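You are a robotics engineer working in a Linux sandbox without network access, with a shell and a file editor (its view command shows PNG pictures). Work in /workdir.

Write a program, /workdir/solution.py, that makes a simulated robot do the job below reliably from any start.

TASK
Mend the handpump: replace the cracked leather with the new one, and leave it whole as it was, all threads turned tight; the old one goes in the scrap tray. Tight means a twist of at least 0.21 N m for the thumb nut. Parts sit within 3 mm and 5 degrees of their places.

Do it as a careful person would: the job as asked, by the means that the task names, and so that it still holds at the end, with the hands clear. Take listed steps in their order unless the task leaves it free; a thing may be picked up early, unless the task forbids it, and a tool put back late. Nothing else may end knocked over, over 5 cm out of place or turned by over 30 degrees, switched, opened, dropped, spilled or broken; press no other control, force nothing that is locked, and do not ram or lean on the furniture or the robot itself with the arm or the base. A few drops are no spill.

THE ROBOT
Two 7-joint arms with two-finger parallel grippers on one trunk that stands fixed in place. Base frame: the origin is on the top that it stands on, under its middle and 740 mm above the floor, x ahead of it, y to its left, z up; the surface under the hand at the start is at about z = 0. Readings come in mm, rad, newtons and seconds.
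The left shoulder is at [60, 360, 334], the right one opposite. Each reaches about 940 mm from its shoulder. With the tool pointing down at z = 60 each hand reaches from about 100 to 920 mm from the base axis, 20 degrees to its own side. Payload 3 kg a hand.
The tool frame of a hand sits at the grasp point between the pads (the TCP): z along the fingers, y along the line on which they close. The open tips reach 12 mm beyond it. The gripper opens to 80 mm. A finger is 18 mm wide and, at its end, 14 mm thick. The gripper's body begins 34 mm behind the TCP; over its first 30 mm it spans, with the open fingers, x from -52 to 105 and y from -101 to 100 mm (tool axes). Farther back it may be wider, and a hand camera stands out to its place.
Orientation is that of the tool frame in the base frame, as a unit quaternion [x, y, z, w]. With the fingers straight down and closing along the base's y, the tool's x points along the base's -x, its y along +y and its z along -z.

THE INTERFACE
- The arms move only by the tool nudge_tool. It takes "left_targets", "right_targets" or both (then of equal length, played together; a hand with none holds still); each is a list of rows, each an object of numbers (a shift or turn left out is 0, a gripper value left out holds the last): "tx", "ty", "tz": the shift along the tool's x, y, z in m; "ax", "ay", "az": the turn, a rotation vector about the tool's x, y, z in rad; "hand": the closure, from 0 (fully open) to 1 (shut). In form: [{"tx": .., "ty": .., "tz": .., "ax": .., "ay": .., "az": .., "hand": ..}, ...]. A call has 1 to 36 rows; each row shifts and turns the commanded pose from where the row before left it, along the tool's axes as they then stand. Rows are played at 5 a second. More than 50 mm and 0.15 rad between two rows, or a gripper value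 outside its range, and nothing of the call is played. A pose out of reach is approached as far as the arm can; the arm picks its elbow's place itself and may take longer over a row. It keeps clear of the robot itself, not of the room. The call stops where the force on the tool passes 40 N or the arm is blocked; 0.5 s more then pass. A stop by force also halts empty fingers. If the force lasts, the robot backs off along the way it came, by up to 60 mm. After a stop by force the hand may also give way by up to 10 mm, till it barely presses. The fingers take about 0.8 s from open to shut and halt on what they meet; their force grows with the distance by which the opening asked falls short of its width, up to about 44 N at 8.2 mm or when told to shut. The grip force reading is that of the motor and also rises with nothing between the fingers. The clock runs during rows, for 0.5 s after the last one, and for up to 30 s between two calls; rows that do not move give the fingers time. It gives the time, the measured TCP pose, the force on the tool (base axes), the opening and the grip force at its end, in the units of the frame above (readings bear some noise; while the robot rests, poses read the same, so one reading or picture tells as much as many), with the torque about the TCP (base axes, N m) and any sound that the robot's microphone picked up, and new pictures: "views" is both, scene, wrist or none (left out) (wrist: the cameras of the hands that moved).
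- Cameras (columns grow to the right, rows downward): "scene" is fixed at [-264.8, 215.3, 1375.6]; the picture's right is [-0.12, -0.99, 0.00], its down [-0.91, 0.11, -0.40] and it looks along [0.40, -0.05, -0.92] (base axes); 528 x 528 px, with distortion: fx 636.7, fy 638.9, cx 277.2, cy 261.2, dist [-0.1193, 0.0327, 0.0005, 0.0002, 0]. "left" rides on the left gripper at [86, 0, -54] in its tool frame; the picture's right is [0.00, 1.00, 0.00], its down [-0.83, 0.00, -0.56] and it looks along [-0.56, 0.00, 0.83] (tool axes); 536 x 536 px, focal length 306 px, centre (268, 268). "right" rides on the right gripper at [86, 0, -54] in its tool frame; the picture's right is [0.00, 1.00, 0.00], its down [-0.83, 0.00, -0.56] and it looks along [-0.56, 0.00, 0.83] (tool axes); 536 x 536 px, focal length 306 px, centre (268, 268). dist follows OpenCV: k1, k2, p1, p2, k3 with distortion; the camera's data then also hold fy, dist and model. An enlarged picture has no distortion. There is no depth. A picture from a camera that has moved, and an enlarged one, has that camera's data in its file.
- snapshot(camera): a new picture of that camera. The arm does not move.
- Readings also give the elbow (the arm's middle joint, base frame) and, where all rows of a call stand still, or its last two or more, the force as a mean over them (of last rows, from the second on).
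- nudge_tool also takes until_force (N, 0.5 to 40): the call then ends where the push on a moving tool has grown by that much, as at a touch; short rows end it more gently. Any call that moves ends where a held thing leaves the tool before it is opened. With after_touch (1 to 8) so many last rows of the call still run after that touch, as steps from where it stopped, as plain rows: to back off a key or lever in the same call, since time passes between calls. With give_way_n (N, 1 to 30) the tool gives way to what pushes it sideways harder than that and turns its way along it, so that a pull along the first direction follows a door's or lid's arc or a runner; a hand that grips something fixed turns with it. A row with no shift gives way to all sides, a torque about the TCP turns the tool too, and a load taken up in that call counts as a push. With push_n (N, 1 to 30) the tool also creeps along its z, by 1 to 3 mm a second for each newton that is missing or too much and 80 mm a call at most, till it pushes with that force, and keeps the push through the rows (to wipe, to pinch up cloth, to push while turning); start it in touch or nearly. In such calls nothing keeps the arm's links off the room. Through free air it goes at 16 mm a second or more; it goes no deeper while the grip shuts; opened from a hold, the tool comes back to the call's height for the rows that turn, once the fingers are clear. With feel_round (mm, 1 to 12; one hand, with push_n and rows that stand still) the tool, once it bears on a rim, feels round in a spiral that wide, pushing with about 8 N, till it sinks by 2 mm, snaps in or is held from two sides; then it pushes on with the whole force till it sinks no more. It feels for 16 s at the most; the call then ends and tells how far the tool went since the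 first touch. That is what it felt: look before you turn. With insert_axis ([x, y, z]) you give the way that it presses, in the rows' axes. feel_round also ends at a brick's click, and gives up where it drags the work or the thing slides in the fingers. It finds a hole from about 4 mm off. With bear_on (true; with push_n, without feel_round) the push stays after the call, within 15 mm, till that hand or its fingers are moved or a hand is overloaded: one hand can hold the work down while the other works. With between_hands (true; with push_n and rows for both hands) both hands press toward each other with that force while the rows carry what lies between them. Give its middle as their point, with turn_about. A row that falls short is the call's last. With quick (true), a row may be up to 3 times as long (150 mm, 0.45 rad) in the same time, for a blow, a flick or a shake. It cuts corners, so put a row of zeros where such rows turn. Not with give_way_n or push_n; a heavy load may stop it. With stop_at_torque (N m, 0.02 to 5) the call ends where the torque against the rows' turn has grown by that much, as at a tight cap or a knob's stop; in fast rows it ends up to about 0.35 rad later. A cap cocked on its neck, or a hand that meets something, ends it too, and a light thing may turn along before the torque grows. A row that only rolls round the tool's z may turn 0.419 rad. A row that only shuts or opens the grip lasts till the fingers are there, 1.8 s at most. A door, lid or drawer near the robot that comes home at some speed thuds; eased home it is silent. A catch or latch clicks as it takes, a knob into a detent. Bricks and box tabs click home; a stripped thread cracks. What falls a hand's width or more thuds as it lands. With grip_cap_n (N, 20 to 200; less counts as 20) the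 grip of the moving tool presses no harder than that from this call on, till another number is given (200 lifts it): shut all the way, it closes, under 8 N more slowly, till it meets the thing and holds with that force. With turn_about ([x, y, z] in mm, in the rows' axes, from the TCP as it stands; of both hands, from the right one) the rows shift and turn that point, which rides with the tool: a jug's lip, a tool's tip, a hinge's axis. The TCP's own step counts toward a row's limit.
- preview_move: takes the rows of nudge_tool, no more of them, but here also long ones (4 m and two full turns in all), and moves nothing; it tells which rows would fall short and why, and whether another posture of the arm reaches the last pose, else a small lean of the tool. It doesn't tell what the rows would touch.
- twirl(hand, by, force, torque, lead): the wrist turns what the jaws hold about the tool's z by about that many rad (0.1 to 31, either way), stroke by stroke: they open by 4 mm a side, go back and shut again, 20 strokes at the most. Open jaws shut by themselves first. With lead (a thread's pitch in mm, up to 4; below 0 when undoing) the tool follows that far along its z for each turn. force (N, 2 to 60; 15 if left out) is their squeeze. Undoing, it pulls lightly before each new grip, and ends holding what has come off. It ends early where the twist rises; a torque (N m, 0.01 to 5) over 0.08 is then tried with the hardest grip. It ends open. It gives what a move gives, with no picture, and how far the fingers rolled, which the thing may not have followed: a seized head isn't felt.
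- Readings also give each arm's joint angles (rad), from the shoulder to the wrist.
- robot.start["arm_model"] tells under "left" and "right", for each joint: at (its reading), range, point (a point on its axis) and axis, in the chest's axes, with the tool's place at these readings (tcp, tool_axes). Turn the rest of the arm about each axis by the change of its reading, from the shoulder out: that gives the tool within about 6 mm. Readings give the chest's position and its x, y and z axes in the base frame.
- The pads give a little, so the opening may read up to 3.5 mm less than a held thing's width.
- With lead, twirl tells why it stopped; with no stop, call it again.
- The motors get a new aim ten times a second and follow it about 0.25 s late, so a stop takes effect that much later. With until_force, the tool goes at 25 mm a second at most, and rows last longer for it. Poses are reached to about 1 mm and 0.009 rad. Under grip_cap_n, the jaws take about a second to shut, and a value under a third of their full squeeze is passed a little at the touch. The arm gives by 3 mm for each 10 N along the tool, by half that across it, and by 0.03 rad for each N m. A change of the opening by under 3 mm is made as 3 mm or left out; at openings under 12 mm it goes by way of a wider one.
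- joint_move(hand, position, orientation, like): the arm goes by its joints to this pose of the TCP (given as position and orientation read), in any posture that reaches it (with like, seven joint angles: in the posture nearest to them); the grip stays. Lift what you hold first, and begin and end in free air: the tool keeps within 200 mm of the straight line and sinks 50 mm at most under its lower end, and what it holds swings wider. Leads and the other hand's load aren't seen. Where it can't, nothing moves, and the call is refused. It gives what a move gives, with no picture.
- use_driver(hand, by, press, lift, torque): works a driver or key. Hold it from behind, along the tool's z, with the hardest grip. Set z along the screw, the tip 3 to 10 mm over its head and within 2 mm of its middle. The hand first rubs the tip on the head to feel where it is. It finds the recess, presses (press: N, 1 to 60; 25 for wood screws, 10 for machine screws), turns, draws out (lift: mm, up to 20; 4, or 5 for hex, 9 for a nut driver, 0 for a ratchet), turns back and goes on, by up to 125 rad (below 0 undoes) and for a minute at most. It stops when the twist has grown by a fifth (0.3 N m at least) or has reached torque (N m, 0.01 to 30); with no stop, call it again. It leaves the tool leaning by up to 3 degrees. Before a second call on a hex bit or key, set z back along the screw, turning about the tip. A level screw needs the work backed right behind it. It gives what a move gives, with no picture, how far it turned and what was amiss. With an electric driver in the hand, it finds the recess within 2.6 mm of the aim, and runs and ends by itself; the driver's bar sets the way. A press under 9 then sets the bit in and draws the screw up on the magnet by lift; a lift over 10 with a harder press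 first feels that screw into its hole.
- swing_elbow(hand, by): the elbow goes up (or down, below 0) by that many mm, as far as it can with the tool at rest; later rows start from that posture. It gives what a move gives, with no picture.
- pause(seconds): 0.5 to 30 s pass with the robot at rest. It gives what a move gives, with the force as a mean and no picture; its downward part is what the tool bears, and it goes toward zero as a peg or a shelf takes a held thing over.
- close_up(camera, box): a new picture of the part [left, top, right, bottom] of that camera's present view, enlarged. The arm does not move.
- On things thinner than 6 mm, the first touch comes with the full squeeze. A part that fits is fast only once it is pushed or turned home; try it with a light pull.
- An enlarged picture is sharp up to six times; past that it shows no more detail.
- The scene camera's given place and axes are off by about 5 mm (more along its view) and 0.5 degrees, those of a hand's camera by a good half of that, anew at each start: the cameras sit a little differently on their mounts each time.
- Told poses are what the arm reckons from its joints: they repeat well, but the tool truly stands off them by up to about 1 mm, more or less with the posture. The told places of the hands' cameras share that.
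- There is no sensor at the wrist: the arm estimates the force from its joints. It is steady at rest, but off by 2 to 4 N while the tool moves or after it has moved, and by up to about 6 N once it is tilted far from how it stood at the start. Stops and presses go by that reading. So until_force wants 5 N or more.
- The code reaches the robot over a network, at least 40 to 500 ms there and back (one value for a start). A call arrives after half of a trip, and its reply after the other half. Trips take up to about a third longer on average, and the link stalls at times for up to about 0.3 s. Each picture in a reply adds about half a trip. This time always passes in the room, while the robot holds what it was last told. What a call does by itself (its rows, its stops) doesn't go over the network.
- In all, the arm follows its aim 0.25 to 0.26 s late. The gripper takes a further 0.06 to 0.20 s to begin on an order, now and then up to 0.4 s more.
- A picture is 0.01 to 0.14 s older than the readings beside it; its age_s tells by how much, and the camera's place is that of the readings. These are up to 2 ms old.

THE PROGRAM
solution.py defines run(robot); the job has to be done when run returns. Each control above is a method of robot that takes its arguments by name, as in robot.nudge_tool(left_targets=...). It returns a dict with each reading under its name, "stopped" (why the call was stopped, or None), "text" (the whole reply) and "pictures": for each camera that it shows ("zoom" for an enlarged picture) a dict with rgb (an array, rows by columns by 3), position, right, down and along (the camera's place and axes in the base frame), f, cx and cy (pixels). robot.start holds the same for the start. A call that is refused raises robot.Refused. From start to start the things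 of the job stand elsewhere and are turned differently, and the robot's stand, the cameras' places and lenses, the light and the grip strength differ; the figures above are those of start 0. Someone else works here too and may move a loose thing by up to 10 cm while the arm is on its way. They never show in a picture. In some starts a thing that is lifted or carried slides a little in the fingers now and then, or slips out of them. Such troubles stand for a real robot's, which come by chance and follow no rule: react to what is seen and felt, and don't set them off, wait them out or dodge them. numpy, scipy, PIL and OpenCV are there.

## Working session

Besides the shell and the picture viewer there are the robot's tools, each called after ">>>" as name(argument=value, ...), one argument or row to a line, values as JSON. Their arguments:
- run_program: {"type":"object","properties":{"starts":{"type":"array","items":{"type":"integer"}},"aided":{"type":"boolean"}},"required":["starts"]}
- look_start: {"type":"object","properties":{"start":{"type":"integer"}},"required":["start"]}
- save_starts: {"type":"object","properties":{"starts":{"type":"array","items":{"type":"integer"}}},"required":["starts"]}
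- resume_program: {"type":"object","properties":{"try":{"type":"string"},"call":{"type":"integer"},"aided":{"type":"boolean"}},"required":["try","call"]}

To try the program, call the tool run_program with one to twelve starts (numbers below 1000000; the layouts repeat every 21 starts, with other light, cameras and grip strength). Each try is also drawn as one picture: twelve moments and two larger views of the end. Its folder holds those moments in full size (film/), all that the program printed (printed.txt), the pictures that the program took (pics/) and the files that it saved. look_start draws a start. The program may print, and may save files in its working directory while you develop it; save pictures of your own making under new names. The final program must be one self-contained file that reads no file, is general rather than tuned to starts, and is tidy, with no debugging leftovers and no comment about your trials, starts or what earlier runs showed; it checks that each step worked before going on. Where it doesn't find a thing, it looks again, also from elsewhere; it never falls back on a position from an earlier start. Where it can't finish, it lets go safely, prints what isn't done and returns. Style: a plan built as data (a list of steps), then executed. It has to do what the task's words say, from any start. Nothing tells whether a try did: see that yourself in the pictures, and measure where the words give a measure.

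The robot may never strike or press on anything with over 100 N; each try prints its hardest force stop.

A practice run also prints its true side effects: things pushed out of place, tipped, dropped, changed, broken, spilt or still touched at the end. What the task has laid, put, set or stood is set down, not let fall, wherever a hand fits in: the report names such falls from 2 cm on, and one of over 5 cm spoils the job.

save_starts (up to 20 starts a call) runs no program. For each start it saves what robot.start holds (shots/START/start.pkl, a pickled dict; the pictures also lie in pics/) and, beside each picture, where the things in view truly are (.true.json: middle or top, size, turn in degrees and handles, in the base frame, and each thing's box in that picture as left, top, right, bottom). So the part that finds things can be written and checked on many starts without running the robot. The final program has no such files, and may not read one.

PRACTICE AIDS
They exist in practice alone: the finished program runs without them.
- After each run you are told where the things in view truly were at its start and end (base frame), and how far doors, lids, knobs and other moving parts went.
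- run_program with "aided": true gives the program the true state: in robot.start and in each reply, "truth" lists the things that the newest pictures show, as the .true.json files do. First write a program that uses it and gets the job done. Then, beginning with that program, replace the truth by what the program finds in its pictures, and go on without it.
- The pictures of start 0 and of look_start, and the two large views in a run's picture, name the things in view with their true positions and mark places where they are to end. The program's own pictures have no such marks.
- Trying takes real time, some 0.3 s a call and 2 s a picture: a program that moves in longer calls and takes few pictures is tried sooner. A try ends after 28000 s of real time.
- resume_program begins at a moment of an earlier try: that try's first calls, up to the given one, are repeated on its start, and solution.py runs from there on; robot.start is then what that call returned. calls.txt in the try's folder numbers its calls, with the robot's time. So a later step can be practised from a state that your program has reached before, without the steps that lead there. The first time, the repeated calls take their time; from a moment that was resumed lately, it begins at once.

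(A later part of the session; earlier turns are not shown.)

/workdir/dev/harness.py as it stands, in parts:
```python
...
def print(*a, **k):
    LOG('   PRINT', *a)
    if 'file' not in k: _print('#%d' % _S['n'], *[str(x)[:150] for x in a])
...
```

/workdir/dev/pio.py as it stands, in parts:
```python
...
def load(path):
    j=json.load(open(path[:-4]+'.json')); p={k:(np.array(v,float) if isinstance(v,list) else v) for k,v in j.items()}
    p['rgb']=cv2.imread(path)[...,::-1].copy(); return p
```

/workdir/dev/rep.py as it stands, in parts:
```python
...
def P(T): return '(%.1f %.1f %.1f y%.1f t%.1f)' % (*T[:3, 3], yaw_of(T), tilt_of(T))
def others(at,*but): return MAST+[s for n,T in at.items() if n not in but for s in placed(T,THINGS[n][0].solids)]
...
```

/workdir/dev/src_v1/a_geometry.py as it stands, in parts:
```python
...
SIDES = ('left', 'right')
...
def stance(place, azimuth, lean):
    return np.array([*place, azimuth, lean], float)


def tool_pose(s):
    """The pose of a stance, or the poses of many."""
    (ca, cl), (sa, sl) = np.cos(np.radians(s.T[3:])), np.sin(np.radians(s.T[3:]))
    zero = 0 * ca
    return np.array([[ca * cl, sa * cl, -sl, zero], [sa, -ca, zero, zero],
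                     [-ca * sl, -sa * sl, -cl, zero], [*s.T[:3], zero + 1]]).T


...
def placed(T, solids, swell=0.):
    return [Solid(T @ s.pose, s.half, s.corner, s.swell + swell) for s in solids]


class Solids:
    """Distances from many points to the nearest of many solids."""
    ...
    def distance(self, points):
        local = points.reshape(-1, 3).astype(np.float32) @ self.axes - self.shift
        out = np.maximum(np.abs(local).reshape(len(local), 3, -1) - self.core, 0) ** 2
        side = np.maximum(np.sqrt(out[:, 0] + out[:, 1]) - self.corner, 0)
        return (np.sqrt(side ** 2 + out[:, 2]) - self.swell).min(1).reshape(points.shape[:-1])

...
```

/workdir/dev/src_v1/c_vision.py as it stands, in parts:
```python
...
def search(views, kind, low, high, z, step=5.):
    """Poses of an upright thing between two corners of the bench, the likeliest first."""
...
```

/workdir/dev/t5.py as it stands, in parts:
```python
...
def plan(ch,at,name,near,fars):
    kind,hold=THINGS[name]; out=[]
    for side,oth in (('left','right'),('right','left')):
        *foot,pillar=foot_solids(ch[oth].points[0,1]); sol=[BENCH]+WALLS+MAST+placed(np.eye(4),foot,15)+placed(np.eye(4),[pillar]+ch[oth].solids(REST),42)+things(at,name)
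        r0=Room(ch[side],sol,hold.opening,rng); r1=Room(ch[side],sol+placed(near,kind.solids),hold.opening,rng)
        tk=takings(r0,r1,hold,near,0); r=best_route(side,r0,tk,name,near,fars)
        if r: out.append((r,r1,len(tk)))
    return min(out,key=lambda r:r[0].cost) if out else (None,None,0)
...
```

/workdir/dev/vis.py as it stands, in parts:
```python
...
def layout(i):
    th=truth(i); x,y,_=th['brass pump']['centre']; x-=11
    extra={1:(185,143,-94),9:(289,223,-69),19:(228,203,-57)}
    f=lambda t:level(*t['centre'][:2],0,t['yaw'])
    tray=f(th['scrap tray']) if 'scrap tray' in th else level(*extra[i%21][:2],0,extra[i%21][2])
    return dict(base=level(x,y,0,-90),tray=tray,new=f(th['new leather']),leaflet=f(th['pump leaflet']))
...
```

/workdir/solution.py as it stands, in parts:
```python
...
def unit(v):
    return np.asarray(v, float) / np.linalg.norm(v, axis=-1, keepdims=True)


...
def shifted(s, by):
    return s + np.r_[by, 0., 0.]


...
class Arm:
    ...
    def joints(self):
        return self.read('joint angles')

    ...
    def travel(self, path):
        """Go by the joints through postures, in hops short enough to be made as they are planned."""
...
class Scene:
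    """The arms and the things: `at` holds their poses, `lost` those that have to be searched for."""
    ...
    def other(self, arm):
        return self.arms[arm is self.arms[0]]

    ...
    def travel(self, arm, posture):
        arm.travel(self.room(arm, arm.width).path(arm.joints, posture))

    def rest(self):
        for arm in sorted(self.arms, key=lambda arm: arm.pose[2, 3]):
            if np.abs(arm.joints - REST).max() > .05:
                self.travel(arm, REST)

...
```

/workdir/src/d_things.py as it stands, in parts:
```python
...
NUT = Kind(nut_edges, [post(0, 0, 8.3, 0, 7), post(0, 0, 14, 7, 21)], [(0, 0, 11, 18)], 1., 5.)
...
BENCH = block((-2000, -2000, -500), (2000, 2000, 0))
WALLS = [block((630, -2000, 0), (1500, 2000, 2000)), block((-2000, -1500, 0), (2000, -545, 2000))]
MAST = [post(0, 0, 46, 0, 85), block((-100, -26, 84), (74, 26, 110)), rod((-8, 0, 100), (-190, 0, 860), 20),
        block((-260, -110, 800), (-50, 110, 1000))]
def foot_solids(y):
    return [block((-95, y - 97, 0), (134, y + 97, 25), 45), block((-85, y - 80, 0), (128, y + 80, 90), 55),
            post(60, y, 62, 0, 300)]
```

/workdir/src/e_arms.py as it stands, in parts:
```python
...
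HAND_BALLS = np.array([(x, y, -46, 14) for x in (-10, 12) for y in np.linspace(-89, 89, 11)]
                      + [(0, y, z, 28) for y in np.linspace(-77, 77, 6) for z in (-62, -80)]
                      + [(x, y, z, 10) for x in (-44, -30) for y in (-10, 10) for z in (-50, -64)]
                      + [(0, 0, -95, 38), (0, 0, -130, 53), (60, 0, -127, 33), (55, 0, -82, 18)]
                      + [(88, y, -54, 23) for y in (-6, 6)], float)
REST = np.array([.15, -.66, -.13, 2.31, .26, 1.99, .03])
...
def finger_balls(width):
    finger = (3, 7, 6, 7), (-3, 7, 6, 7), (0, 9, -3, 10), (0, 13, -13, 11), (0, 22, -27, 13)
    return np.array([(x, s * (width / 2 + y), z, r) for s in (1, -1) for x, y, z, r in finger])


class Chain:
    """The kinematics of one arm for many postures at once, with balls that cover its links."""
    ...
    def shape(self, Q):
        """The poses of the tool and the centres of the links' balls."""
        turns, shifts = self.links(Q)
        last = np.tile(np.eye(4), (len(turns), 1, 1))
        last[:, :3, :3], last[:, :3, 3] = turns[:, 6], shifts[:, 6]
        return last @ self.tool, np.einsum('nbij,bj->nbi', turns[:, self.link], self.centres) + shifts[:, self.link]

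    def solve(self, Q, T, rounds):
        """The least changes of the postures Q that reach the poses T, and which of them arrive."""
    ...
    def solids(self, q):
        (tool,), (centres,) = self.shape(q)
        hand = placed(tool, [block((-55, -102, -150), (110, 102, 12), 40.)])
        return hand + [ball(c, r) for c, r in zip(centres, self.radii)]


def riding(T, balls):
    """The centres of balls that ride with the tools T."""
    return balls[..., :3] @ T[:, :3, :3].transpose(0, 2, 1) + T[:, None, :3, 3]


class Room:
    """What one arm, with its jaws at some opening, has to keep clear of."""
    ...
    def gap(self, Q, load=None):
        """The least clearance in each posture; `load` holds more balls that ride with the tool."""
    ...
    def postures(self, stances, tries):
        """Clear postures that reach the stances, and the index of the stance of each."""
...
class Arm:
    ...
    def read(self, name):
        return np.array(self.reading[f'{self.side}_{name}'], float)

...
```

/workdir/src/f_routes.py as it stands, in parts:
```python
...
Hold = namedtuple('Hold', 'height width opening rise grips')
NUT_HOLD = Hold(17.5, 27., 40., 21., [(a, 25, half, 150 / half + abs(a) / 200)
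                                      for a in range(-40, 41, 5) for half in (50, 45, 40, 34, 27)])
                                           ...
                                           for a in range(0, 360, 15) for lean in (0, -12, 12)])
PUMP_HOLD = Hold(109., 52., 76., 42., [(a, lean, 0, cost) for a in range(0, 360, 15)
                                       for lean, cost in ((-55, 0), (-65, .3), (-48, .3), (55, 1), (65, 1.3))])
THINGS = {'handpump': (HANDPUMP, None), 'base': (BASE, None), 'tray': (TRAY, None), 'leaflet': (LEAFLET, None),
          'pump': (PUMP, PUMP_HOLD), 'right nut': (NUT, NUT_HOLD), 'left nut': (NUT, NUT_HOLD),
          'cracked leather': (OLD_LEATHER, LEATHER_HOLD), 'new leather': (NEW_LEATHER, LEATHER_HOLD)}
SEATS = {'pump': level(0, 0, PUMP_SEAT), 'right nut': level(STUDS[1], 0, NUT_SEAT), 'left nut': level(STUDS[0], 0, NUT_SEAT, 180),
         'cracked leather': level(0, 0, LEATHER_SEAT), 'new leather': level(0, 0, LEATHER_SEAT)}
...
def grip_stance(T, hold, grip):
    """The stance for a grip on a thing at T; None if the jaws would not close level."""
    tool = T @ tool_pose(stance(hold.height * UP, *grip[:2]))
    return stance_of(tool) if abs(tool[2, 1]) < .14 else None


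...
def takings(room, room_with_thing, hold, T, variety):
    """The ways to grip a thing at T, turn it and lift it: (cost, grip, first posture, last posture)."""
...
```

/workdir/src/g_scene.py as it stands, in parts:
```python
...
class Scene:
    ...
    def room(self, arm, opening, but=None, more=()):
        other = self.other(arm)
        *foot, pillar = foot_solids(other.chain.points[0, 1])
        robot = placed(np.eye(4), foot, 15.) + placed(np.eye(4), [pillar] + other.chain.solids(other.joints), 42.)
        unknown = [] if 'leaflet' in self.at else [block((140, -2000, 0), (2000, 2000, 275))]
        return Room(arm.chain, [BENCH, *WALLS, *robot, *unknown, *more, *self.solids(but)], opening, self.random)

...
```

```bash
cd /workdir && sed -i 's/placed(np.eye(4),foot,15)+placed(np.eye(4),\[pillar\]+ch\[oth\].solids(REST),42)/placed(np.eye(4),foot+ch[oth].solids(REST),15)+placed(np.eye(4),[pillar],42)/' dev/t5.py && sed -i 's/robot = placed(np.eye(4), foot, 15.) + placed(np.eye(4), \[pillar\] + other.chain.solids(other.joints), 42.)/robot = placed(np.eye(4), foot + other.chain.solids(other.joints), 15.) + placed(np.eye(4), [pillar], 42.)/' src/g_scene.py && (OMP_NUM_THREADS=1 timeout 570 python3 -u dev/t5.py 0 1 2 3 4 5 6 7 8 9 10 > dev/t5a.txt 2>&1 & OMP_NUM_THREADS=1 timeout 570 python3 -u dev/t5.py 11 12 13 14 15 16 17 18 19 20 > dev/t5b.txt 2>&1; wait) ; grep -c . dev/t5?.txt; grep -h "NO\|---" dev/t5?.txt | cut -c1-120 | tr '\n' ';'; echo; grep -h "^new\|^crack" dev/t5?.txt | cut -c1-100
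```

```text
dev/t5a.txt:99
dev/t5b.txt:90
--- 0 [186.  80.];--- 1 [186. -70.];new leather 1 NO ROUTE;--- 2 [186. -20.];--- 3 [186.  30.];--- 4 [186.  30.];--- 5 [136. -20.];right nu 0 l c7.5 n 37 half 27.0 az,lean [-65.  25.] far [ 180. -210.   -5.] z 132.5 62.5 path NOPATH t 1.4 3.0;new leather 1 NO ROUTE;pump 1 NO ROUTE;--- 6 [136. -20.];new leather 1 NO ROUTE;pump 1 NO ROUTE;--- 7 [186.  30.];--- 8 [186.  30.];--- 9 [186.  30.];--- 10 [186.  30.];--- 11 [186.  30.];left nut 0 r c6.1 n 160 half 40.0 az,lean [80. 25.] far [420.  60.  80.] z 132.5 62.5 path NOPATH t 1.9 2.5;--- 12 [186.  30.];left nut 1 r c5.1 n 162 half 40.0 az,lean [80. 25.] far [390. 270.  20.] z 132.5 62.5 path NOPATH t 2.0 2.7;--- 13 [186. -20.];--- 14 [186.  30.];--- 15 [136.  80.];left nut 0 NO ROUTE;left nut 1 NO ROUTE;--- 16 [136.  80.];left nut 0 NO ROUTE;new leather 1 NO ROUTE;left nut 1 NO ROUTE;--- 17 [136. -20.];--- 18 [186.  30.];--- 19 [186. -70.];--- 20 [186.  30.];
cracked  0 r c1.9 n 264 half 0.0 az,lean [-90.   0.] far [272. 355.  64.] z 165.3 67.3 path 2 t 7.4 
new leat 1 l c3.6 n 57 half 0.0 az,lean [ 90. -12.] far [138. -95. -31.] z 165.3 93.3 path 3 t 6.0 0
cracked  0 r c2.5 n 51 half 0.0 az,lean [-90. -12.] far [185. 143. -94.] z 200.3 97.3 path 3 t 9.3 0
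new leather 1 NO ROUTE
cracked  0 r c1.3 n 128 half 0.0 az,lean [-90.   0.] far [221. 189. -78.] z 200.3 67.3 path 2 t 6.8 
new leat 1 l c6.0 n 190 half 0.0 az,lean [-15. -12.] far [ 111. -181.  -65.] z 165.3 165.3 path 3 t 
cracked  0 r c1.6 n 197 half 0.0 az,lean [-90.   0.] far [331. 333. -59.] z 165.3 67.3 path 3 t 6.0 
new leat 1 l c5.5 n 112 half 0.0 az,lean [-120.   12.] far [  90. -187.  120.] z 200.3 63.3 path 3 t
cracked  0 r c1.1 n 199 half 0.0 az,lean [-90.   0.] far [360. 238. -86.] z 165.3 67.3 path 2 t 2.3 
new leat 1 l c1.6 n 122 half 0.0 az,lean [-90.   0.] far [ 255. -247.  -87.] z 260.3 93.3 path 4 t 8
cracked  0 l c1.2 n 171 half 0.0 az,lean [90.  0.] far [316. 150.  66.] z 165.3 67.3 path 2 t 2.1 0.
new leather 1 NO ROUTE
cracked  0 r c4.3 n 81 half 0.0 az,lean [-135.  -12.] far [ 237.  291. -163.] z 165.3 67.3 path 2 t 
new leather 1 NO ROUTE
cracked  0 r c1.2 n 202 half 0.0 az,lean [-90.   0.] far [339. 266. -64.] z 165.3 67.3 path 2 t 3.0 
new leat 1 l c2.9 n 124 half 0.0 az,lean [105.   0.] far [ 181. -163.  -72.] z 200.3 63.3 path 3 t 9
cracked  0 r c1.2 n 214 half 0.0 az,lean [-90.   0.] far [268. 255. -72.] z 165.3 67.3 path 2 t 6.3 
new leat 1 l c3.0 n 104 half 0.0 az,lean [-75.   0.] far [  94. -163. -151.] z 165.3 93.3 path 5 t 6
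cracked  0 r c1.2 n 174 half 0.0 az,lean [-90.   0.] far [289. 223. -69.] z 165.3 67.3 path 2 t 2.0 
new leat 1 l c2.7 n 126 half 0.0 az,lean [-105.    0.] far [ 111. -164.   46.] z 200.3 63.3 path 4 t
cracked  0 r c1.3 n 206 half 0.0 az,lean [-90.   0.] far [264. 240. -62.] z 165.3 67.3 path 2 t 10.0
new leat 1 l c2.0 n 128 half 0.0 az,lean [90.  0.] far [ 156. -145.  -64.] z 200.3 93.3 path 3 t 8.3
cracked  0 r c1.1 n 193 half 0.0 az,lean [-90.   0.] far [315. 225. -92.] z 165.3 67.3 path 2 t 4.8 
new leat 1 l c5.0 n 144 half 0.0 az,lean [30. 12.] far [ 121. -184.   69.] z 200.3 63.3 path 2 t 9.3
cracked  0 r c1.3 n 191 half 0.0 az,lean [-90.   0.] far [252. 263. -78.] z 165.3 97.3 path 2 t 7.6 
new leat 1 l c2.1 n 113 half 0.0 az,lean [-90.   0.] far [ 114. -126.  -50.] z 165.3 93.3 path 3 t 6
cracked  0 r c2.8 n 128 half 0.0 az,lean [75.  0.] far [243. 283.  39.] z 165.3 67.3 path 2 t 8.0 0.
new leat 1 l c2.2 n 185 half 0.0 az,lean [75.  0.] far [ 187. -209.   55.] z 165.3 165.3 path 3 t 8.
cracked  0 r c1.3 n 197 half 0.0 az,lean [-90.   0.] far [ 339.  215. -125.] z 165.3 67.3 path 2 t 3
new leat 1 l c4.9 n 123 half 0.0 az,lean [ 60. -12.] far [ 116. -194.  -63.] z 200.3 63.3 path 3 t 8
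cracked  0 r c4.4 n 207 half 0.0 az,lean [-60.  12.] far [241. 350. -45.] z 200.3 67.3 path 2 t 5.4 
new leat 1 l c2.6 n 16 half 0.0 az,lean [ 90. -12.] far [ 170. -113.  137.] z 200.3 93.3 path 3 t 7.
cracked  0 r c1.3 n 218 half 0.0 az,lean [-90.   0.] far [ 308.  334. -120.] z 165.3 67.3 path 2 t 4
new leather 1 NO ROUTE
cracked  0 r c2.8 n 65 half 0.0 az,lean [90. 12.] far [278. 275. 101.] z 165.3 67.3 path 2 t 8.2 0.0
new leat 1 l c5.2 n 173 half 0.0 az,lean [30. 12.] far [   7. -177.   67.] z 165.3 165.3 path 3 t 9.
cracked  0 r c1.1 n 206 half 0.0 az,lean [-90.   0.] far [366. 209. -92.] z 165.3 67.3 path 2 t 2.1 
new leat 1 l c2.8 n 123 half 0.0 az,lean [60.  0.] far [ 173. -226.   71.] z 200.3 93.3 path 4 t 7.4
cracked  0 r c2.5 n 46 half 0.0 az,lean [-90. -12.] far [228. 203. -57.] z 165.3 67.3 path 2 t 8.8 0
new leat 1 l c2.9 n 252 half 0.0 az,lean [90. 12.] far [ 226. -304.  -27.] z 200.3 93.3 path 3 t 6.5
cracked  0 r c1.2 n 216 half 0.0 az,lean [-90.   0.] far [290. 234. -62.] z 165.3 67.3 path 2 t 7.0 
new leat 1 l c1.9 n 127 half 0.0 az,lean [90.  0.] far [  89. -156.  -37.] z 200.3 93.3 path 4 t 9.0
```

```bash
cd /workdir && cat > dev/t14.py <<'EOF'
exec(open('/workdir/dev/rep.py').read())
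rng=np.random.default_rng(0)
def count(i,name,pil,arm_sw,src=False):
    st=pickle.load(open(f'shots/{i}/start.pkl','rb')); ch={s:Chain(st,s) for s in SIDES}; Ly=layout(i); B=Ly['base']
    at={'base':B,'tray':Ly['tray'],'leaflet':Ly['leaflet'],'new leather':Ly['new'],'cracked leather':B@SEATS['cracked leather']}
    if 'leather' not in name: at['pump']=B@SEATS['pump']
    else: at.pop('cracked leather')
    kind,hold=THINGS[name]; near=Ly['new'] if src else B@SEATS[name]; out=[]
    for side,oth in (('left','right'),('right','left')):
        *foot,pillar=foot_solids(ch[oth].points[0,1])
        sol=[BENCH]+WALLS+placed(np.eye(4),foot,15)+placed(np.eye(4),[pillar],pil)+(placed(np.eye(4),ch[oth].solids(REST),arm_sw) if arm_sw else [])+others(at,name)
        r0=Room(ch[side],sol,hold.opening,rng); r1=Room(ch[side],sol+placed(near,kind.solids),hold.opening,rng)
        tk=takings(r0,r1,hold,near,0); out.append('%3d/%.1f'%(len(tk),tk[0][0] if tk else 9.9)+(' '+','.join('%d'%a for a in sorted({t[1][0] for t in tk})) if 'leather' in name and pil and arm_sw else ''))
    return ' R '.join(out)
for i,name,src in eval(sys.argv[1]):
    print(i,layout(i)['base'][:2,3],'%-9s'%name,src and P(layout(i)['new']),' | '.join(count(i,name,*v,src) for v in ((42,15),(0,15),(42,0))),flush=True)
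EOF
OMP_NUM_THREADS=1 python3 dev/t14.py "[(15,'left nut',0),(16,'left nut',0),(5,'pump',0),(5,'right nut',0),(15,'pump',0),(5,'new leather',0),(1,'new leather',0),(16,'new leather',0)]" > dev/a.txt & OMP_NUM_THREADS=1 python3 dev/t14.py "[(i,'new leather',1) for i in (1,5,6,16,2,3)]"; wait; cat dev/a.txt
```

```text
1 [186. -70.] new leather (120.0 -231.0 0.0 y-6.0 t0.0)   0/9.9  R   0/9.9  | 260/4.5 R   0/9.9 |   0/9.9 R   0/9.9
5 [136. -20.] new leather (-2.0 -198.0 0.0 y-107.0 t0.0)  96/1.5 180,195,225,240 R   0/9.9  |  87/1.5 R   0/9.9 | 182/0.4 R   0/9.9
6 [136. -20.] new leather (75.0 -217.0 0.0 y-32.0 t0.0)   0/9.9  R   0/9.9  | 328/4.0 R   0/9.9 |   0/9.9 R   0/9.9
16 [136.  80.] new leather (78.0 -171.0 0.0 y-126.0 t0.0)  89/1.5 75,90,150,165,180,195,210,225,240,255,270,330,345 R   1/4.5 285 |  57/1.5 R   0/9.9 | 186/0.4 R   1/4.5
2 [186. -20.] new leather (111.0 -181.0 0.0 y-140.0 t0.0) 128/2.2 75,90,165,225,240,255,270,345 R   0/9.9  |  92/1.5 R   0/9.9 | 233/0.9 R   0/9.9
3 [186.  30.] new leather (90.0 -187.0 0.0 y150.0 t0.0) 142/3.0 60,240,255,270,285,300,315,330 R   0/9.9  |  97/2.5 R   0/9.9 | 294/1.9 R   0/9.9
15 [136.  80.] left nut  0   0/9.9 R   0/9.9 |   0/9.9 R   0/9.9 |   0/9.9 R   0/9.9
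16 [136.  80.] left nut  0   0/9.9 R   0/9.9 |   0/9.9 R   0/9.9 |   0/9.9 R   0/9.9
5 [136. -20.] pump      0  13/0.7 R   6/1.1 |  18/0.8 R   7/1.1 |  48/0.6 R  55/0.3
5 [136. -20.] right nut 0  46/6.2 R   0/9.9 |  33/6.2 R   0/9.9 | 168/4.3 R   0/9.9
15 [136.  80.] pump      0  37/0.3 R  75/0.3 |  33/0.3 R  74/0.3 |  65/0.2 R  73/0.3
5 [136. -20.] new leather 0 163/0.4 0,15,30,45,60,75,90,105,120,135,150,165,180,195,210,225,240,255,270,285,300,315,330,345 R  76/1.4 0,15,30,45,60,75,90,105,120,135,150,165,180,195,210,255,270,285,300,330,345 | 166/0.4 R  82/0.5 | 169/0.4 R  63/1.4
1 [186. -70.] new leather 0 257/0.5 0,15,30,45,60,75,90,105,120,135,150,165,180,195,210,225,240,255,270,285,300,315,330,345 R  63/1.4 0,15,30,45,75,90,105,120,135,150,165,180,195,210,255,285,300,315,330,345 | 259/0.4 R  51/1.4 | 237/0.4 R  48/1.4
16 [136.  80.] new leather 0  10/2.3 30,45,165,210,225,240,255 R 220/0.4 0,15,30,45,60,75,90,105,120,135,150,165,180,195,210,225,240,255,270,285,300,315,330,345 |  19/1.5 R 226/0.4 |  14/1.4 R 200/0.5
```

```bash
cd /workdir && cat > dev/t15.py <<'EOF'
exec(open('/workdir/dev/rep.py').read())
rng=np.random.default_rng(0)
i,name,side=int(sys.argv[1]),sys.argv[2],sys.argv[3]; oth='left' if side=='right' else 'right'
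st=pickle.load(open(f'shots/{i}/start.pkl','rb')); ch={s:Chain(st,s) for s in SIDES}; Ly=layout(i); B=Ly['base']
at={'base':B,'tray':Ly['tray'],'leaflet':Ly['leaflet'],'new leather':Ly['new'],'pump':B@SEATS['pump']}
kind,hold=THINGS[name]; near=B@SEATS[name]; c=ch[side]
*foot,pillar=foot_solids(ch[oth].points[0,1])
G=dict(bench=[BENCH]+WALLS,foot=placed(np.eye(4),foot,15),pillar=placed(np.eye(4),[pillar],42),arm=placed(np.eye(4),ch[oth].solids(REST),15),mast=MAST,**{k:placed(T,THINGS[k][0].solids) for k,T in at.items()})
free=Room(c,[BENCH],40,rng)
for a in range(-70,71,20):
    s=grip_stance(near,hold,(a,25)); Q,_=free.postures(s[None],300)
    if not len(Q): print(a,'no posture'); continue
    g={k:Room(c,v,40,rng).gap(Q) for k,v in G.items()}; m=np.min(list(g.values()),0); j=m.argmax()
    print(a,'az',s[3].round(),len(Q),(m>0).sum(),Q[j],' '.join('%s %.0f'%(k,v[j]) for k,v in g.items() if v[j]<20))
EOF
OMP_NUM_THREADS=1 python3 dev/t15.py 15 'left nut' right; OMP_NUM_THREADS=1 python3 dev/t15.py 15 'left nut' left;  OMP_NUM_THREADS=1 python3 dev/t15.py 5 'right nut' left
```

```text
-70 az 20.0 145 0 [-1.23 -0.49  2.54  2.14  0.76  1.02 -2.71] arm 3 pump -5
-50 az 40.0 131 76 [-2.27 -0.49 -2.66  2.1   0.05  0.95 -2.53] bench 14 foot 14 pillar 14 arm 14 mast 14 base 14 tray 14 leaflet 14 new leather 14 pump 11
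-30 az 60.0 111 71 [-2.23 -0.52 -2.66  2.04 -0.1   1.05 -2.73] bench 14 foot 14 pillar 14 arm 14 mast 14 base 14 tray 14 leaflet 14 new leather 14 pump 8
-10 az 80.0 86 0 [ 1.42  0.47 -0.    2.02  0.01  1.08 -3.13] pillar -8 arm -13 pump 10
10 az 100.0 64 0 [-2.19 -0.54 -2.61  2.02 -0.42  1.13 -3.14] bench 19 foot 11 pillar -27 arm -43 mast 19 base 19 tray 19 leaflet 19 new leather 19 pump 10
30 az 120.0 116 0 [-0.43 -1.34  1.77  2.01  1.01  1.41  1.88] bench 14 foot 13 pillar -26 arm -57 mast -25 base 14 tray 14 leaflet 14 new leather 14 pump 6
50 az 140.0 114 0 [-0.32 -1.51  1.71  2.08  1.15  1.38  1.52] bench 16 foot 16 pillar -6 arm -44 mast 12 base 16 tray 16 leaflet 16 new leather 16 pump -17
70 az 160.0 117 0 [-0.23 -1.53  1.73  2.18  1.22  1.23  1.18] bench 14 foot 14 pillar 14 arm -13 mast 14 base 14 tray 14 leaflet 14 new leather 14 pump -28
-70 no posture
-50 az 40.0 1 1 [-0.3   0.36  0.92  2.78 -2.65 -0.3   0.82] bench 15 foot 15 pillar 15 arm 15 mast 15 base 15 tray 15 leaflet 15 new leather 15 pump 11
-30 no posture
-10 no posture
10 no posture
30 no posture
50 no posture
70 no posture
-70 az -160.0 110 0 [-0.12 -1.34  1.79  2.39  1.14  1.05  1.19] mast -13 pump -28
-50 az -140.0 103 0 [-0.17 -1.53  1.71  2.29  1.19  1.37  1.45] bench 14 foot 14 pillar 14 arm 14 mast 10 base 14 tray 14 leaflet 14 new leather 14 pump -17
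-30 az -120.0 96 0 [-0.28 -1.43  1.72  2.22  1.11  1.45  1.78] arm -2 mast 6 pump 6
-10 az -100.0 76 76 [-2.61 -0.55 -2.23  2.23 -0.61  1.12 -3.  ] bench 19 foot 19 pillar 19 arm 0 mast 19 base 19 tray 19 leaflet 19 new leather 19 pump 10
10 az -80.0 85 85 [ 0.08  1.53  1.5   2.13 -1.25  1.79 -2.31] bench 14 foot 14 pillar 14 arm 14 mast 14 base 14 tray 14 leaflet 14 new leather 14 pump 10
30 az -60.0 103 99 [-2.27 -0.38 -2.66  2.26 -0.05  0.96 -2.79] bench 14 foot 14 pillar 14 arm 14 mast 14 base 14 tray 14 leaflet 14 new leather 14 pump 8
50 az -40.0 125 102 [-2.66 -0.46 -2.32  2.31 -0.11  0.88 -2.45] bench 14 foot 14 pillar 14 arm 14 mast 14 base 14 tray 14 leaflet 14 new leather 14 pump 11
70 az -20.0 127 0 [-1.35 -0.32  2.66  2.36  0.66  0.89 -2.7 ] bench 14 foot 14 pillar 14 arm 14 mast 14 base 14 tray 14 leaflet 14 new leather 14 pump -5
```

```bash
cd /workdir && python3 - <<'EOF'
p='src/f_routes.py'; s=open(p).read()
a=s.index("NUT_HOLD = Hold"); b=s.index("PUMP_HOLD = Hold")
s=s[:a]+'''NUT_TURNING = Hold(17.5, 27., 40., 11., [(a + 180 * (lean < 0), lean, half, 150 / half + abs(a) / 200 + cost)
                                         for lean, cost in ((25, 0), (38, .8), (-50, 1.2))
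                                         for a in range(-60, 61, 6) for half in (50, 45, 40, 34, 27)])
NUT_HOLD = Hold(17.5, 27., 40., 16., [(a, lean, 0, cost) for a in range(0, 360, 10) for lean, cost in ((25, 0), (-45, 1.5), (45, 2))])
LEATHER_HOLD = Hold(19.2, 20.5, 44., 42., [(a, lean, 0, 3 * abs(np.sin(np.radians(a))) + abs(lean) / 25)
                                           for a in range(0, 360, 15) for lean in (0, -12, 12, 22, -25, -38)])
'''+s[b:]
open(p,'w').write(s)
EOF
cat > dev/t14.py <<'EOF'
exec(open('/workdir/dev/rep.py').read())
rng=np.random.default_rng(0)
st=pickle.load(open(f'shots/0/start.pkl','rb')); c=Chain(st,'left')
RESTS=[REST]
for s in (stance((300,380,600),180,-33),stance((250,400,650),180,-38),stance((380,410,520),180,-22)):
    q,ok=c.solve(REST[None],tool_pose(s)[None],30); RESTS.append(q[0]); print(q,ok,c.shape(q)[1][0,8])
def count(i,name,rest,src=False):
    st=pickle.load(open(f'shots/{i}/start.pkl','rb')); ch={s:Chain(st,s) for s in SIDES}; Ly=layout(i); B=Ly['base']
    at={'base':B,'tray':Ly['tray'],'leaflet':Ly['leaflet'],'new leather':Ly['new'],'cracked leather':B@SEATS['cracked leather']}
    if 'leather' not in name: at['pump']=B@SEATS['pump']
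    else: at.pop('cracked leather')
    kind,hold=THINGS[name]; near=Ly['new'] if src else B@SEATS[name]; out=[]
    if kind is NUT: hold=NUT_TURNING
    for side,oth in (('left','right'),('right','left')):
        *foot,pillar=foot_solids(ch[oth].points[0,1])
        sol=[BENCH]+WALLS+placed(np.eye(4),foot,15)+placed(np.eye(4),[pillar],42)+placed(np.eye(4),ch[oth].solids(rest),15)+others(at,name)
        r0=Room(ch[side],sol,hold.opening,rng); r1=Room(ch[side],sol+placed(near,kind.solids),hold.opening,rng)
        tk=takings(r0,r1,hold,near,0); out.append('%3d/%.1f(%d,%d,%d)'%(len(tk),tk[0][0],*tk[0][1][:3]) if tk else '-')
    return ' R '.join(out)
for i,name,src in eval(sys.argv[1]):
    print(i,'%-9s'%name,' | '.join(count(i,name,r,src) for r in RESTS),flush=True)
EOF
OMP_NUM_THREADS=1 python3 dev/t14.py "[(15,'left nut',0),(0,'left nut',0),(1,'right nut',0),(5,'pump',0),(5,'right nut',0),(5,'left nut',0),(2,'pump',0)]" > dev/a.txt & OMP_NUM_THREADS=1 python3 dev/t14.py "[(i,'new leather',1) for i in (1,5,6,16,2,3)]"; wait; tail -n +4 dev/a.txt
```

```text
[[ 0.17 -0.49 -0.15  1.82 -0.05  2.38  0.03]] [ True] [-14.86 385.29 650.82]
[[ 0.21 -0.51 -0.19  1.69 -0.1   2.61  0.  ]] [ True] [-18.61 392.72 649.23]
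[[ 0.12 -0.46 -0.18  2.   -0.1   1.98 -0.05]] [ True] [ -5.22 382.33 653.16]
1 new leather - R - | - R - | - R - | - R -
5 new leather  55/0.8(180,12,0) R - |  59/0.8(180,12,0) R - |  59/0.8(180,12,0) R   1/2.0(0,-38,0) |  60/0.8(180,12,0) R   3/4.9(60,-38,0)
6 new leather - R - | - R - | - R - | - R -
16 new leather 100/0.8(180,12,0) R  13/2.0(0,-38,0) |  99/1.3(180,22,0) R  18/2.0(0,-38,0) | 104/0.8(180,12,0) R  12/2.0(0,-38,0) |  92/0.8(180,12,0) R  16/1.9(0,-38,0)
2 new leather 120/1.4(0,-25,0) R   1/2.6(345,-38,0) | 131/1.4(0,-25,0) R - | 134/1.4(0,-25,0) R - | 149/1.4(0,-25,0) R -
3 new leather 137/2.3(330,12,0) R   8/4.7(120,-38,0) | 140/2.3(345,22,0) R  10/4.0(135,-38,0) | 161/2.3(345,22,0) R  15/4.3(135,-38,0) | 138/2.3(330,12,0) R  11/4.0(135,-38,0)
15 left nut  - R - | - R - | - R - | - R -
0 left nut  - R  42/5.5(-30,25,34) | - R  55/5.5(-30,25,34) | - R  53/5.5(-30,25,34) | - R  38/5.5(-30,25,34)
1 right nut  46/5.2(24,25,34) R - |  36/5.1(24,25,34) R - |  61/5.0(24,25,34) R - |  50/5.5(24,25,34) R -
5 pump       13/0.7(135,-55,0) R  11/1.0(45,-48,0) |  22/0.8(135,-55,0) R   8/1.1(0,-48,0) |  16/1.0(135,-55,0) R  10/1.1(0,-48,0) |  14/0.6(135,-65,0) R   1/1.0(45,-48,0)
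5 right nut  36/5.5(30,25,34) R - |  40/5.5(30,25,34) R - |  59/5.4(24,25,34) R - |  30/5.5(30,25,34) R -
5 left nut  - R 112/4.3(-12,25,40) | - R 100/4.3(-12,25,40) | - R  98/4.3(-12,25,40) | - R 110/4.3(-18,25,45)
2 pump       17/0.5(180,-55,0) R  37/0.3(45,-55,0) |  11/0.6(180,-55,0) R  37/0.3(45,-55,0) |  10/0.6(180,-55,0) R  35/0.4(45,-55,0) |  22/0.5(180,-55,0) R  33/0.3(45,-55,0)
```

```bash
cd /workdir && cat > dev/x5.py <<'EOF'
import pickle
def run(robot):
    job = Scene(robot); job.rest(); rng = np.random.default_rng(1); out = []
    for arm, sg in zip(job.arms, (1, -1)):
        for place, az in (((298, 302, 473), 180), ((250, 0, 420), -90), ((250, 0, 420), 180), ((250, 0, 420), 90), ((250, 100, 420), 0)):
            room = job.room(arm, 80)
            if az != 180 or place[1] == 0:
                Q, _ = room.postures(np.array([stance((place[0], sg * place[1], place[2]), sg * az, 0)]), 60)
                if not len(Q): continue
                try: job.travel(arm, Q[np.linalg.norm(Q - REST, axis=1).argmin()])
                except Trouble as e: print(e); continue
            for k in range(36):
                s = arm.stance
                t = stance((rng.uniform(-20, 230), sg * (rng.uniform(-330, -130) if k % 2 == 0 and place[1] < 200 else rng.uniform(-60, 330)), rng.uniform(15, 140)), s[3] + rng.uniform(-70, 70), rng.uniform(-50, 40))
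                mid = s + .55 * (t - s); mid[:2] = .5 * (mid[:2] + [260, t[1]])
                way = list(np.linspace(s, mid, 7)[1:]) + list(np.linspace(mid, t, 31)[1:])
                rows = arm.rows(way, 500., 90.)[0]
                r = robot.preview_move(**{arm.side + '_targets': rows})
                out.append(dict(side=arm.side, q=arm.joints, qo=job.other(arm).joints, way=np.array([s] + way), text=r['text']))
        job.rest()
    pickle.dump((out, {k: robot.start[k] for k in ('arm_model', 'chest position')}), open('prev.pkl', 'wb'))
EOF
cat src/[a-g]_*.py dev/x5.py > solution.py
```

```text
(no output)
```

>>> run_program(
  starts=[4],
)

```text
start 4: the program ran to its end; ended at 81 s after 382 calls; force stops 0; side effects: none; picture: runs/021_start4/film.png
truly, at the start (base frame, mm): new leather middle [255.0, -247.0, 11.0], turned -87.0 degrees; brass pump middle [197.0, 30.0, 156.0], turned -90.0 degrees; thumb nut middle [186.0, 92.0, 89.0], turned -90.0 degrees; thumb nut middle [186.0, -32.0, 89.0], turned -90.0 degrees; scrap top [360.0, 238.0, 4.0], turned -86.0 degrees; pump leaflet middle [475.0, -181.0, 133.0], turned -88.0 degrees; scrap tray middle [360.0, 238.0, 16.0], turned -86.0 degrees
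truly, at the end (base frame, mm): new leather middle [255.0, -247.0, 11.0], turned -87.0 degrees; brass pump middle [197.0, 30.0, 156.0], turned -90.0 degrees; thumb nut middle [186.0, 92.0, 89.0], turned -90.0 degrees; thumb nut middle [186.0, -32.0, 89.0], turned -90.0 degrees; cracked leather middle [186.0, 30.0, 81.0], turned -90.0 degrees; scrap top [360.0, 238.0, 4.0], turned -86.0 degrees; pump leaflet middle [475.0, -181.0, 133.0], turned -88.0 degrees
```

```bash
cd /workdir; python3 - <<'EOF'
import pickle,re,collections
out,st=pickle.load(open('runs/021_start4/prev.pkl','rb'))
c=collections.Counter()
for o in out:
    m=re.search(r'row (\d+): ([^;]*);',o['text']); c[m and re.sub(r'\d+','N',m.group(2))]+=1
print(c)
print([o['text'] for o in out if 'meet' in o['text']][0][:900])
EOF
```

```text
Counter({"the arm would meet the robot's body": 127, None: 104, 'joint N, N at its end (N is at the shoulder)': 62, 'the arm would meet the other arm': 56, 'joint N at its end (N is at the shoulder)': 10, 'joint N, N, N at its end (N is at the shoulder)': 1})
left hand would fall short: row 7, 8, 9, 10, 11, 12, 13, 14, 15, 16, 17, 18, 19, 20, 21, 22, 23, 24, 25, 26, 27, 28, 29, 30, 31, 32, 33, 34, 35, 36 (row 7: the arm would meet the robot's body; short by 8.0 mm and 0.017 rad; no clear posture reaches the last pose from here)
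```

```bash
cd /workdir && cat > dev/t16.py <<'EOF'
exec(open('/workdir/dev/rep.py').read())
import re
out,st=pickle.load(open('runs/021_start4/prev.pkl','rb')); ch={s:Chain(st,s) for s in SIDES}
H=np.r_[HAND_BALLS,finger_balls(80)]
data=[]
for o in out:
    m=re.search(r'row (\d+): ([^;]*);',o['text']); n=int(m.group(1)) if m else 37
    c=ch[o['side']]; q=o['q'][None]; Q=[]
    for k in range(1,min(n,36)+1):
        for s in np.linspace(o['way'][k-1],o['way'][k],4)[1:]: q,ok=c.solve(q,tool_pose(s)[None],3)
        if not ok[0]: break
        Q.append(q[0])
    data.append(dict(side=o['side'],Q=np.array(Q),qo=o['qo'],n=n,why=m.group(2)[-9:] if m else None,full=len(Q)==min(n,36)))
pickle.dump((data,st),open('dev/prev2.pkl','wb'))
def gaps(d):
    c=ch[d['side']]; oc=ch['left' if d['side']=='right' else 'right']; T,C=c.shape(d['Q']); Hc=riding(T,H)
    far=c.link>=3; pts=np.concatenate([C[:,far],Hc],1); r=np.r_[c.radii[far],H[:,3]]; nm=['L%d.%d'%(l,i) for i,l in enumerate(c.link) if l>=3]+['H%s'%h[:3].astype(int) for h in H]
    fo=foot_solids(oc.points[0,1]); fs=foot_solids(c.points[0,1]); oa=oc.solids(d['qo'])
    G=dict(ofoot=fo[:2],opil=fo[2:],osh=oa[1:4],oarm=oa[:1]+oa[4:],foot=fs[:2],pil=fs[2:],mast=MAST)
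    return {k:(Solids(v).distance(pts)-r) for k,v in G.items()},nm,pts
if __name__=='__main__':
    rows=[]
    mins={}
    for d in data:
        if len(d['Q'])<2: continue
        g,nm,pts=gaps(d)
        okn=d['n']-1
        for k,v in g.items(): mins.setdefault(k,[]).append(v[:okn].min())
        if d['full'] and d['why'] in ("ot's body",'other arm') and d['n']>7:
            best=sorted(g,key=lambda k:g[k][-1].min())[:2]
            rows.append((d['why'],best[0],'%.0f..%.0f'%(g[best[0]][-2].min(),g[best[0]][-1].min()),nm[g[best[0]][-1].argmin()],str(pts[-1,g[best[0]][-1].argmin()].round()),best[1],'%.0f'%g[best[1]][-1].min(),d['side'][0]))
    for r in sorted(rows)[::2]: print(*r)
    for k,v in mins.items(): print(k,np.sort(v)[:14].round())
EOF
OMP_NUM_THREADS=1 python3 dev/t16.py
```

```text
ot's body mast -1..-5 L4.17 [-13. -33. 360.] pil 145 r
ot's body mast -10..-11 H[  0 -53 -13] [ 42.  12. 110.] foot 127 l
ot's body mast -12..-15 H[ 88   6 -54] [-18. -26. 187.] pil 155 r
ot's body mast -14..-20 L4.16 [-32. -30. 314.] pil 165 r
ot's body mast -16..-18 H[ 88  -6 -54] [ 30.  31. 109.] ofoot 126 r
ot's body mast -17..-22 L4.17 [-17. -28. 309.] osh 159 r
ot's body mast -22..-19 L4.13 [-121.  -38.  437.] osh 40 r
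ot's body mast -23..-27 L3.10 [-67. -29. 524.] osh -0 r
ot's body mast -25..-30 L4.15 [-55.  22. 331.] osh 155 l
ot's body mast -3..-9 L4.17 [-18.  -8. 401.] osh 96 l
ot's body mast -34..-30 L4.14 [-78.   4. 292.] osh 136 r
ot's body mast -34..-34 L4.14 [-77.  -8. 347.] osh 136 r
ot's body mast -34..-34 L4.14 [-88. -13. 386.] opil 88 l
ot's body mast -39..-37 L4.17 [-79.  25. 304.] osh 169 l
ot's body mast -45..-41 L3.12 [-115.   19.  411.] osh 12 l
ot's body mast -48..-48 L4.13 [-83.   9. 423.] osh 34 l
ot's body mast -5..-7 H[ 3 47  6] [ 23. -12. 108.] osh 171 r
ot's body mast -58..-58 L3.12 [-107.   -4.  432.] osh -0 r
ot's body mast -6..-13 H[ 88   6 -54] [  9.  -0. 157.] osh 104 r
ot's body mast -7..-10 L4.15 [-45. -34. 374.] osh 19 l
ot's body mast -8..-14 H[ 88  -6 -54] [ 15.   9. 123.] ofoot 151 l
ot's body mast 10..3 H[   0    0 -130] [ 26.   5. 282.] osh 154 r
ot's body mast 4..-3 L5.21 [-17.  38. 367.] pil 105 l
ot's body mast 5..-3 L5.21 [ 11.  19. 289.] pil 88 l
ot's body mast 7..2 L5.21 [  5.   4. 346.] osh 74 l
ot's body mast 9..3 H[-10 -89 -46] [ 12.   3. 175.] pil 105 l
ot's body opil 10..7 H[ 88  -6 -54] [ 100. -277.  150.] ofoot 38 l
ot's body opil 30..24 H[-10 -89 -46] [149. 314. 200.] osh 49 r
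ot's body opil 33..31 H[  0 -77 -80] [ 89. 243. 184.] osh 35 r
ot's body osh 12..7 L5.23 [126. 209. 337.] mast 7 r
ot's body osh 21..19 L5.21 [ 52. 166. 334.] mast 20 r
ot's body osh 26..26 L4.17 [ 24. 161. 315.] mast 28 r
other arm mast -12..-17 L3.11 [-45. -16. 508.] opil -1 r
other arm mast -48..-51 L3.11 [-80.  11. 508.] oarm -10 l
other arm mast -58..-58 L3.12 [-97.  15. 429.] osh 14 l
other arm opil -1..-6 H[ 12  89 -46] [109. 310. 209.] osh -5 r
other arm opil 5..2 H[ 12 -89 -46] [ 75. 284. 193.] osh 14 r
other arm opil 8..3 H[  0 -77 -80] [ 127. -295.  278.] osh 7 l
other arm osh -16..-23 L4.17 [  61. -243.  403.] mast 4 l
other arm osh -22..-27 L4.17 [  53. -218.  369.] mast -5 l
other arm osh -28..-31 H[  60    0 -127] [105. 280. 316.] mast -3 r
other arm osh -4..-8 H[   0    0 -130] [138. 254. 298.] opil -2 r
other arm osh 11..4 L5.21 [ 130. -220.  360.] opil 57 l
other arm osh 11..8 L5.23 [106. 194. 318.] opil 56 r
other arm osh 12..9 H[  0 -77 -80] [ 116. -235.  296.] opil 46 l
other arm osh 13..6 L5.22 [113. 213. 383.] opil 64 r
other arm osh 13..8 L5.21 [  88. -185.  357.] mast 37 l
other arm osh 15..6 L5.23 [149. 246. 361.] opil 50 r
other arm osh 19..16 H[  0  77 -80] [ 97. 209. 297.] oarm 31 r
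other arm osh 22..17 L4.17 [121. 194. 368.] opil 35 r
other arm osh 5..-0 L4.17 [ 108. -217.  386.] opil 39 l
other arm osh 6..1 L5.22 [ 145. -242.  340.] opil 2 l
other arm osh 8..1 H[   0    0 -130] [147. 237. 341.] opil 44 r
other arm osh 9..4 L5.22 [125. 211. 336.] opil 14 r
other arm osh 9..6 H[  0 -77 -80] [ 130. -255.  305.] oarm 30 l
ofoot [15. 16. 21. 30. 33. 35. 36. 38. 39. 39. 41. 43. 43. 45.]
opil [-1.  1.  2.  3.  4.  4.  5.  6.  8.  9. 10. 10. 13. 14.]
osh [-28. -28. -25. -23. -22. -20. -16. -10.  -6.  -4.  -3.  -0.   1.   3.]
oarm [-48. -39. -26. -26. -23. -21. -17. -15. -14. -12. -11. -11. -11. -10.]
foot [ 43.  47.  53.  73.  83.  91.  93.  94.  96.  97. 102. 102. 103. 103.]
pil [29. 38. 39. 41. 42. 44. 44. 45. 49. 49. 51. 53. 55. 56.]
mast [-58. -58. -58. -58. -58. -58. -58. -50. -50. -49. -48. -48. -48. -48.]
```

```bash
cd /workdir && cat > dev/x5.py <<'EOF'
import pickle
def run(robot):
    job = Scene(robot); job.rest(); rng = np.random.default_rng(1); out = []
    for arm, places in zip(job.arms, ([((260, -60, 420), az) for az in (-180, -110, -40, 30, 100)], [((330, -200, 420), az) for az in (-180, -110, -40, 30, 100)])):
        for place, az in places:
            room = job.room(arm, 80)
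            Q, _ = room.postures(np.array([stance(place, az, 0)]), 100)
            if not len(Q): print('no', place, az); continue
            try: job.travel(arm, Q[np.linalg.norm(Q - REST, axis=1).argmin()])
            except Trouble as e: print(e); continue
            free = Room(arm.chain, [BENCH], 44, rng); n = 0
            for k in range(400):
                s = arm.stance
                t = stance((rng.uniform(20, 200), rng.uniform(-290, -200), rng.uniform(15, 110)), s[3] + rng.uniform(-45, 45), rng.uniform(-38, 25))
                mid = shifted(t, 130 * unit(np.r_[t[:2] - [60, -360], 0]))
                way = list(np.linspace(s, mid, 9)[1:]) + list(np.linspace(mid, t, 29)[1:])
                q, ok = arm.joints[None], True
                for w in way[:22]:
                    q, a = arm.chain.solve(q, tool_pose(w)[None], 5); ok &= a[0]
                if not ok: continue
                r = robot.preview_move(**{arm.side + '_targets': arm.rows(way, 500., 90.)[0]})
                out.append(dict(side=arm.side, q=arm.joints, qo=job.other(arm).joints, way=np.array([s] + way), text=r['text']))
                n += 1
                if n >= 40: break
        job.rest()
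    pickle.dump((out, {k: robot.start[k] for k in ('arm_model', 'chest position')}), open('prev.pkl', 'wb'))
EOF
cat src/[a-g]_*.py dev/x5.py > solution.py; sed -i 's/021_start4/022_start4/' dev/t16.py; cp dev/prev2.pkl dev/prev1.pkl
```

```text
(no output)
```

>>> run_program(
  starts=[4],
)

```text
start 4: the program ran to its end; ended at 153 s after 400 calls; force stops 0; side effects: none; picture: runs/022_start4/film.png
truly, at the start (base frame, mm): new leather middle [255.0, -247.0, 11.0], turned -87.0 degrees; brass pump middle [197.0, 30.0, 156.0], turned -90.0 degrees; thumb nut middle [186.0, 92.0, 89.0], turned -90.0 degrees; thumb nut middle [186.0, -32.0, 89.0], turned -90.0 degrees; scrap top [360.0, 238.0, 4.0], turned -86.0 degrees; pump leaflet middle [475.0, -181.0, 133.0], turned -88.0 degrees; scrap tray middle [360.0, 238.0, 16.0], turned -86.0 degrees
truly, at the end (base frame, mm): new leather middle [255.0, -247.0, 11.0], turned -87.0 degrees; brass pump middle [197.0, 30.0, 156.0], turned -90.0 degrees; thumb nut middle [186.0, 92.0, 89.0], turned -90.0 degrees; thumb nut middle [186.0, -32.0, 89.0], turned -90.0 degrees; cracked leather middle [186.0, 30.0, 81.0], turned -90.0 degrees; scrap top [360.0, 238.0, 4.0], turned -86.0 degrees; pump leaflet middle [475.0, -181.0, 133.0], turned -88.0 degrees
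```

```bash
cd /workdir && OMP_NUM_THREADS=1 python3 dev/t16.py | awk 'NR%2==1 || /\[ *-?[0-9]+\. +-?[0-9]+\. +-?[0-9]+\. +/'; python3 - <<'EOF'
import pickle,collections
d,_=pickle.load(open('/workdir/dev/prev2.pkl','rb')); print(collections.Counter((x['side'],x['why']) for x in d))
EOF
```

```text
ot's body foot 16..13 H[-10 -89 -46] [ 140. -273.   46.] pil 32 r
ot's body foot 19..15 H[  0  77 -80] [ 115. -247.   97.] pil 35 r
ot's body foot 21..17 H[  0 -77 -80] [ 125. -250.   94.] pil 38 r
ot's body mast -11..-28 H[  0  77 -62] [68.  3. 84.] ofoot 93 l
ot's body mast -17..-14 H[  0 -77 -62] [ 66. -35. 121.] ofoot 69 l
ot's body mast -25..-34 L4.14 [-55.   9. 325.] osh 154 l
ot's body mast -34..-34 L4.14 [-77. -19. 360.] osh 109 l
ot's body mast -43..-43 L3.12 [-110.    8.  380.] osh 11 l
ot's body mast -50..-50 L3.12 [-104.    5.  381.] opil -6 l
ot's body mast -58..-58 L3.11 [-83.   6. 399.] osh 38 l
ot's body mast -9..-16 H[  0  77 -62] [ 28. -50.  82.] ofoot 48 l
ot's body mast 1..-20 L5.21 [-53. -48. 286.] ofoot 92 l
ot's body mast 16..-12 H[  0 -62 -27] [ 57. -27. 106.] ofoot 95 l
ot's body mast 2..-14 L4.17 [ 20.   8. 217.] ofoot 56 l
ot's body mast 7..-48 L5.21 [-43.  10. 278.] pil 116 r
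ot's body ofoot 12..7 H[ 12  89 -46] [  15. -259.   75.] mast 24 l
ot's body ofoot 17..13 H[  0 -77 -62] [ 115. -249.   93.] opil 34 l
ot's body ofoot 18..14 H[ 88  -6 -54] [  67. -248.  108.] opil 27 l
ot's body ofoot 19..15 H[ 12 -89 -46] [ 115. -265.  100.] opil 34 l
ot's body ofoot 20..17 H[ 88  -6 -54] [  49. -251.  117.] opil 24 l
ot's body ofoot 22..17 H[ 12 -89 -46] [ 141. -285.  100.] opil 35 l
ot's body ofoot 22..18 H[ 12 -89 -46] [ 146. -288.   74.] opil 36 l
ot's body ofoot 25..21 H[ 12  89 -46] [ 121. -266.  109.] opil 36 l
ot's body ofoot 27..23 H[ -3 -47   6] [ 103. -256.   86.] opil 32 l
ot's body ofoot 27..23 H[-10 -89 -46] [ 104. -258.  114.] opil 35 l
ot's body ofoot 29..24 H[  0  77 -80] [ 159. -275.  107.] osh 38 l
ot's body ofoot 31..27 H[-10  89 -46] [ 141. -274.  109.] osh 34 l
ot's body ofoot 8..5 H[ 3 47  6] [ 109. -258.   32.] opil 31 l
ot's body opil 31..26 H[ 88  -6 -54] [ 131. -274.  131.] ofoot 27 l
ot's body opil 38..33 H[-10 -89 -46] [  92. -256.  134.] ofoot 37 l
ot's body opil 40..35 H[  0 -77 -80] [ 142. -265.  166.] ofoot 36 l
ot's body opil 42..38 H[-10  89 -46] [ 141. -281.  144.] osh 43 l
ot's body osh 21..17 L5.21 [ 152. -223.  346.] opil 28 l
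ot's body osh 33..28 L5.21 [ 143. -194.  345.] opil 35 l
ot's body pil 7..5 L4.17 [ 151. -287.  239.] foot 11 r
other arm mast -53..-52 L3.11 [-87. -22. 372.] osh -6 l
other arm mast -58..-58 L3.11 [-91.  -2. 419.] osh -13 l
other arm osh 11..7 L5.21 [  88. -185.  342.] mast 45 l
other arm osh 14..9 L5.21 [  56. -176.  342.] mast 22 l
other arm osh 2..-2 L5.21 [ 152. -275.  332.] opil 23 l
other arm osh 9..4 L5.21 [ 121. -208.  320.] opil 43 l
ofoot [ 8. 12. 12. 13. 17. 17. 17. 18. 18. 18. 18. 18. 18. 18.]
opil [-7. -7. -1. -0.  2.  3.  4.  7. 11. 12. 13. 14. 15. 20.]
osh [-14. -11. -10.  -4.  -3.  -3.  -1.   1.   1.   2.   2.   2.   3.   3.]
oarm [-32.   6.  10.  15.  17.  17.  21.  24.  25.  26.  27.  27.  29.  31.]
foot [ 9. 15. 16. 16. 17. 17. 17. 18. 19. 19. 19. 20. 20. 21.]
pil [ 7.  9. 12. 14. 15. 18. 18. 19. 21. 26. 28. 29. 30. 31.]
mast [-58. -58. -58. -58. -58. -58. -58. -58. -58. -58. -58. -58. -58. -58.]
Counter({('left', "ot's body"): 142, ('right', "ot's body"): 68, ('right', 'shoulder)'): 65, ('right', None): 40, ('left', 'other arm'): 35, ('left', None): 23})
```

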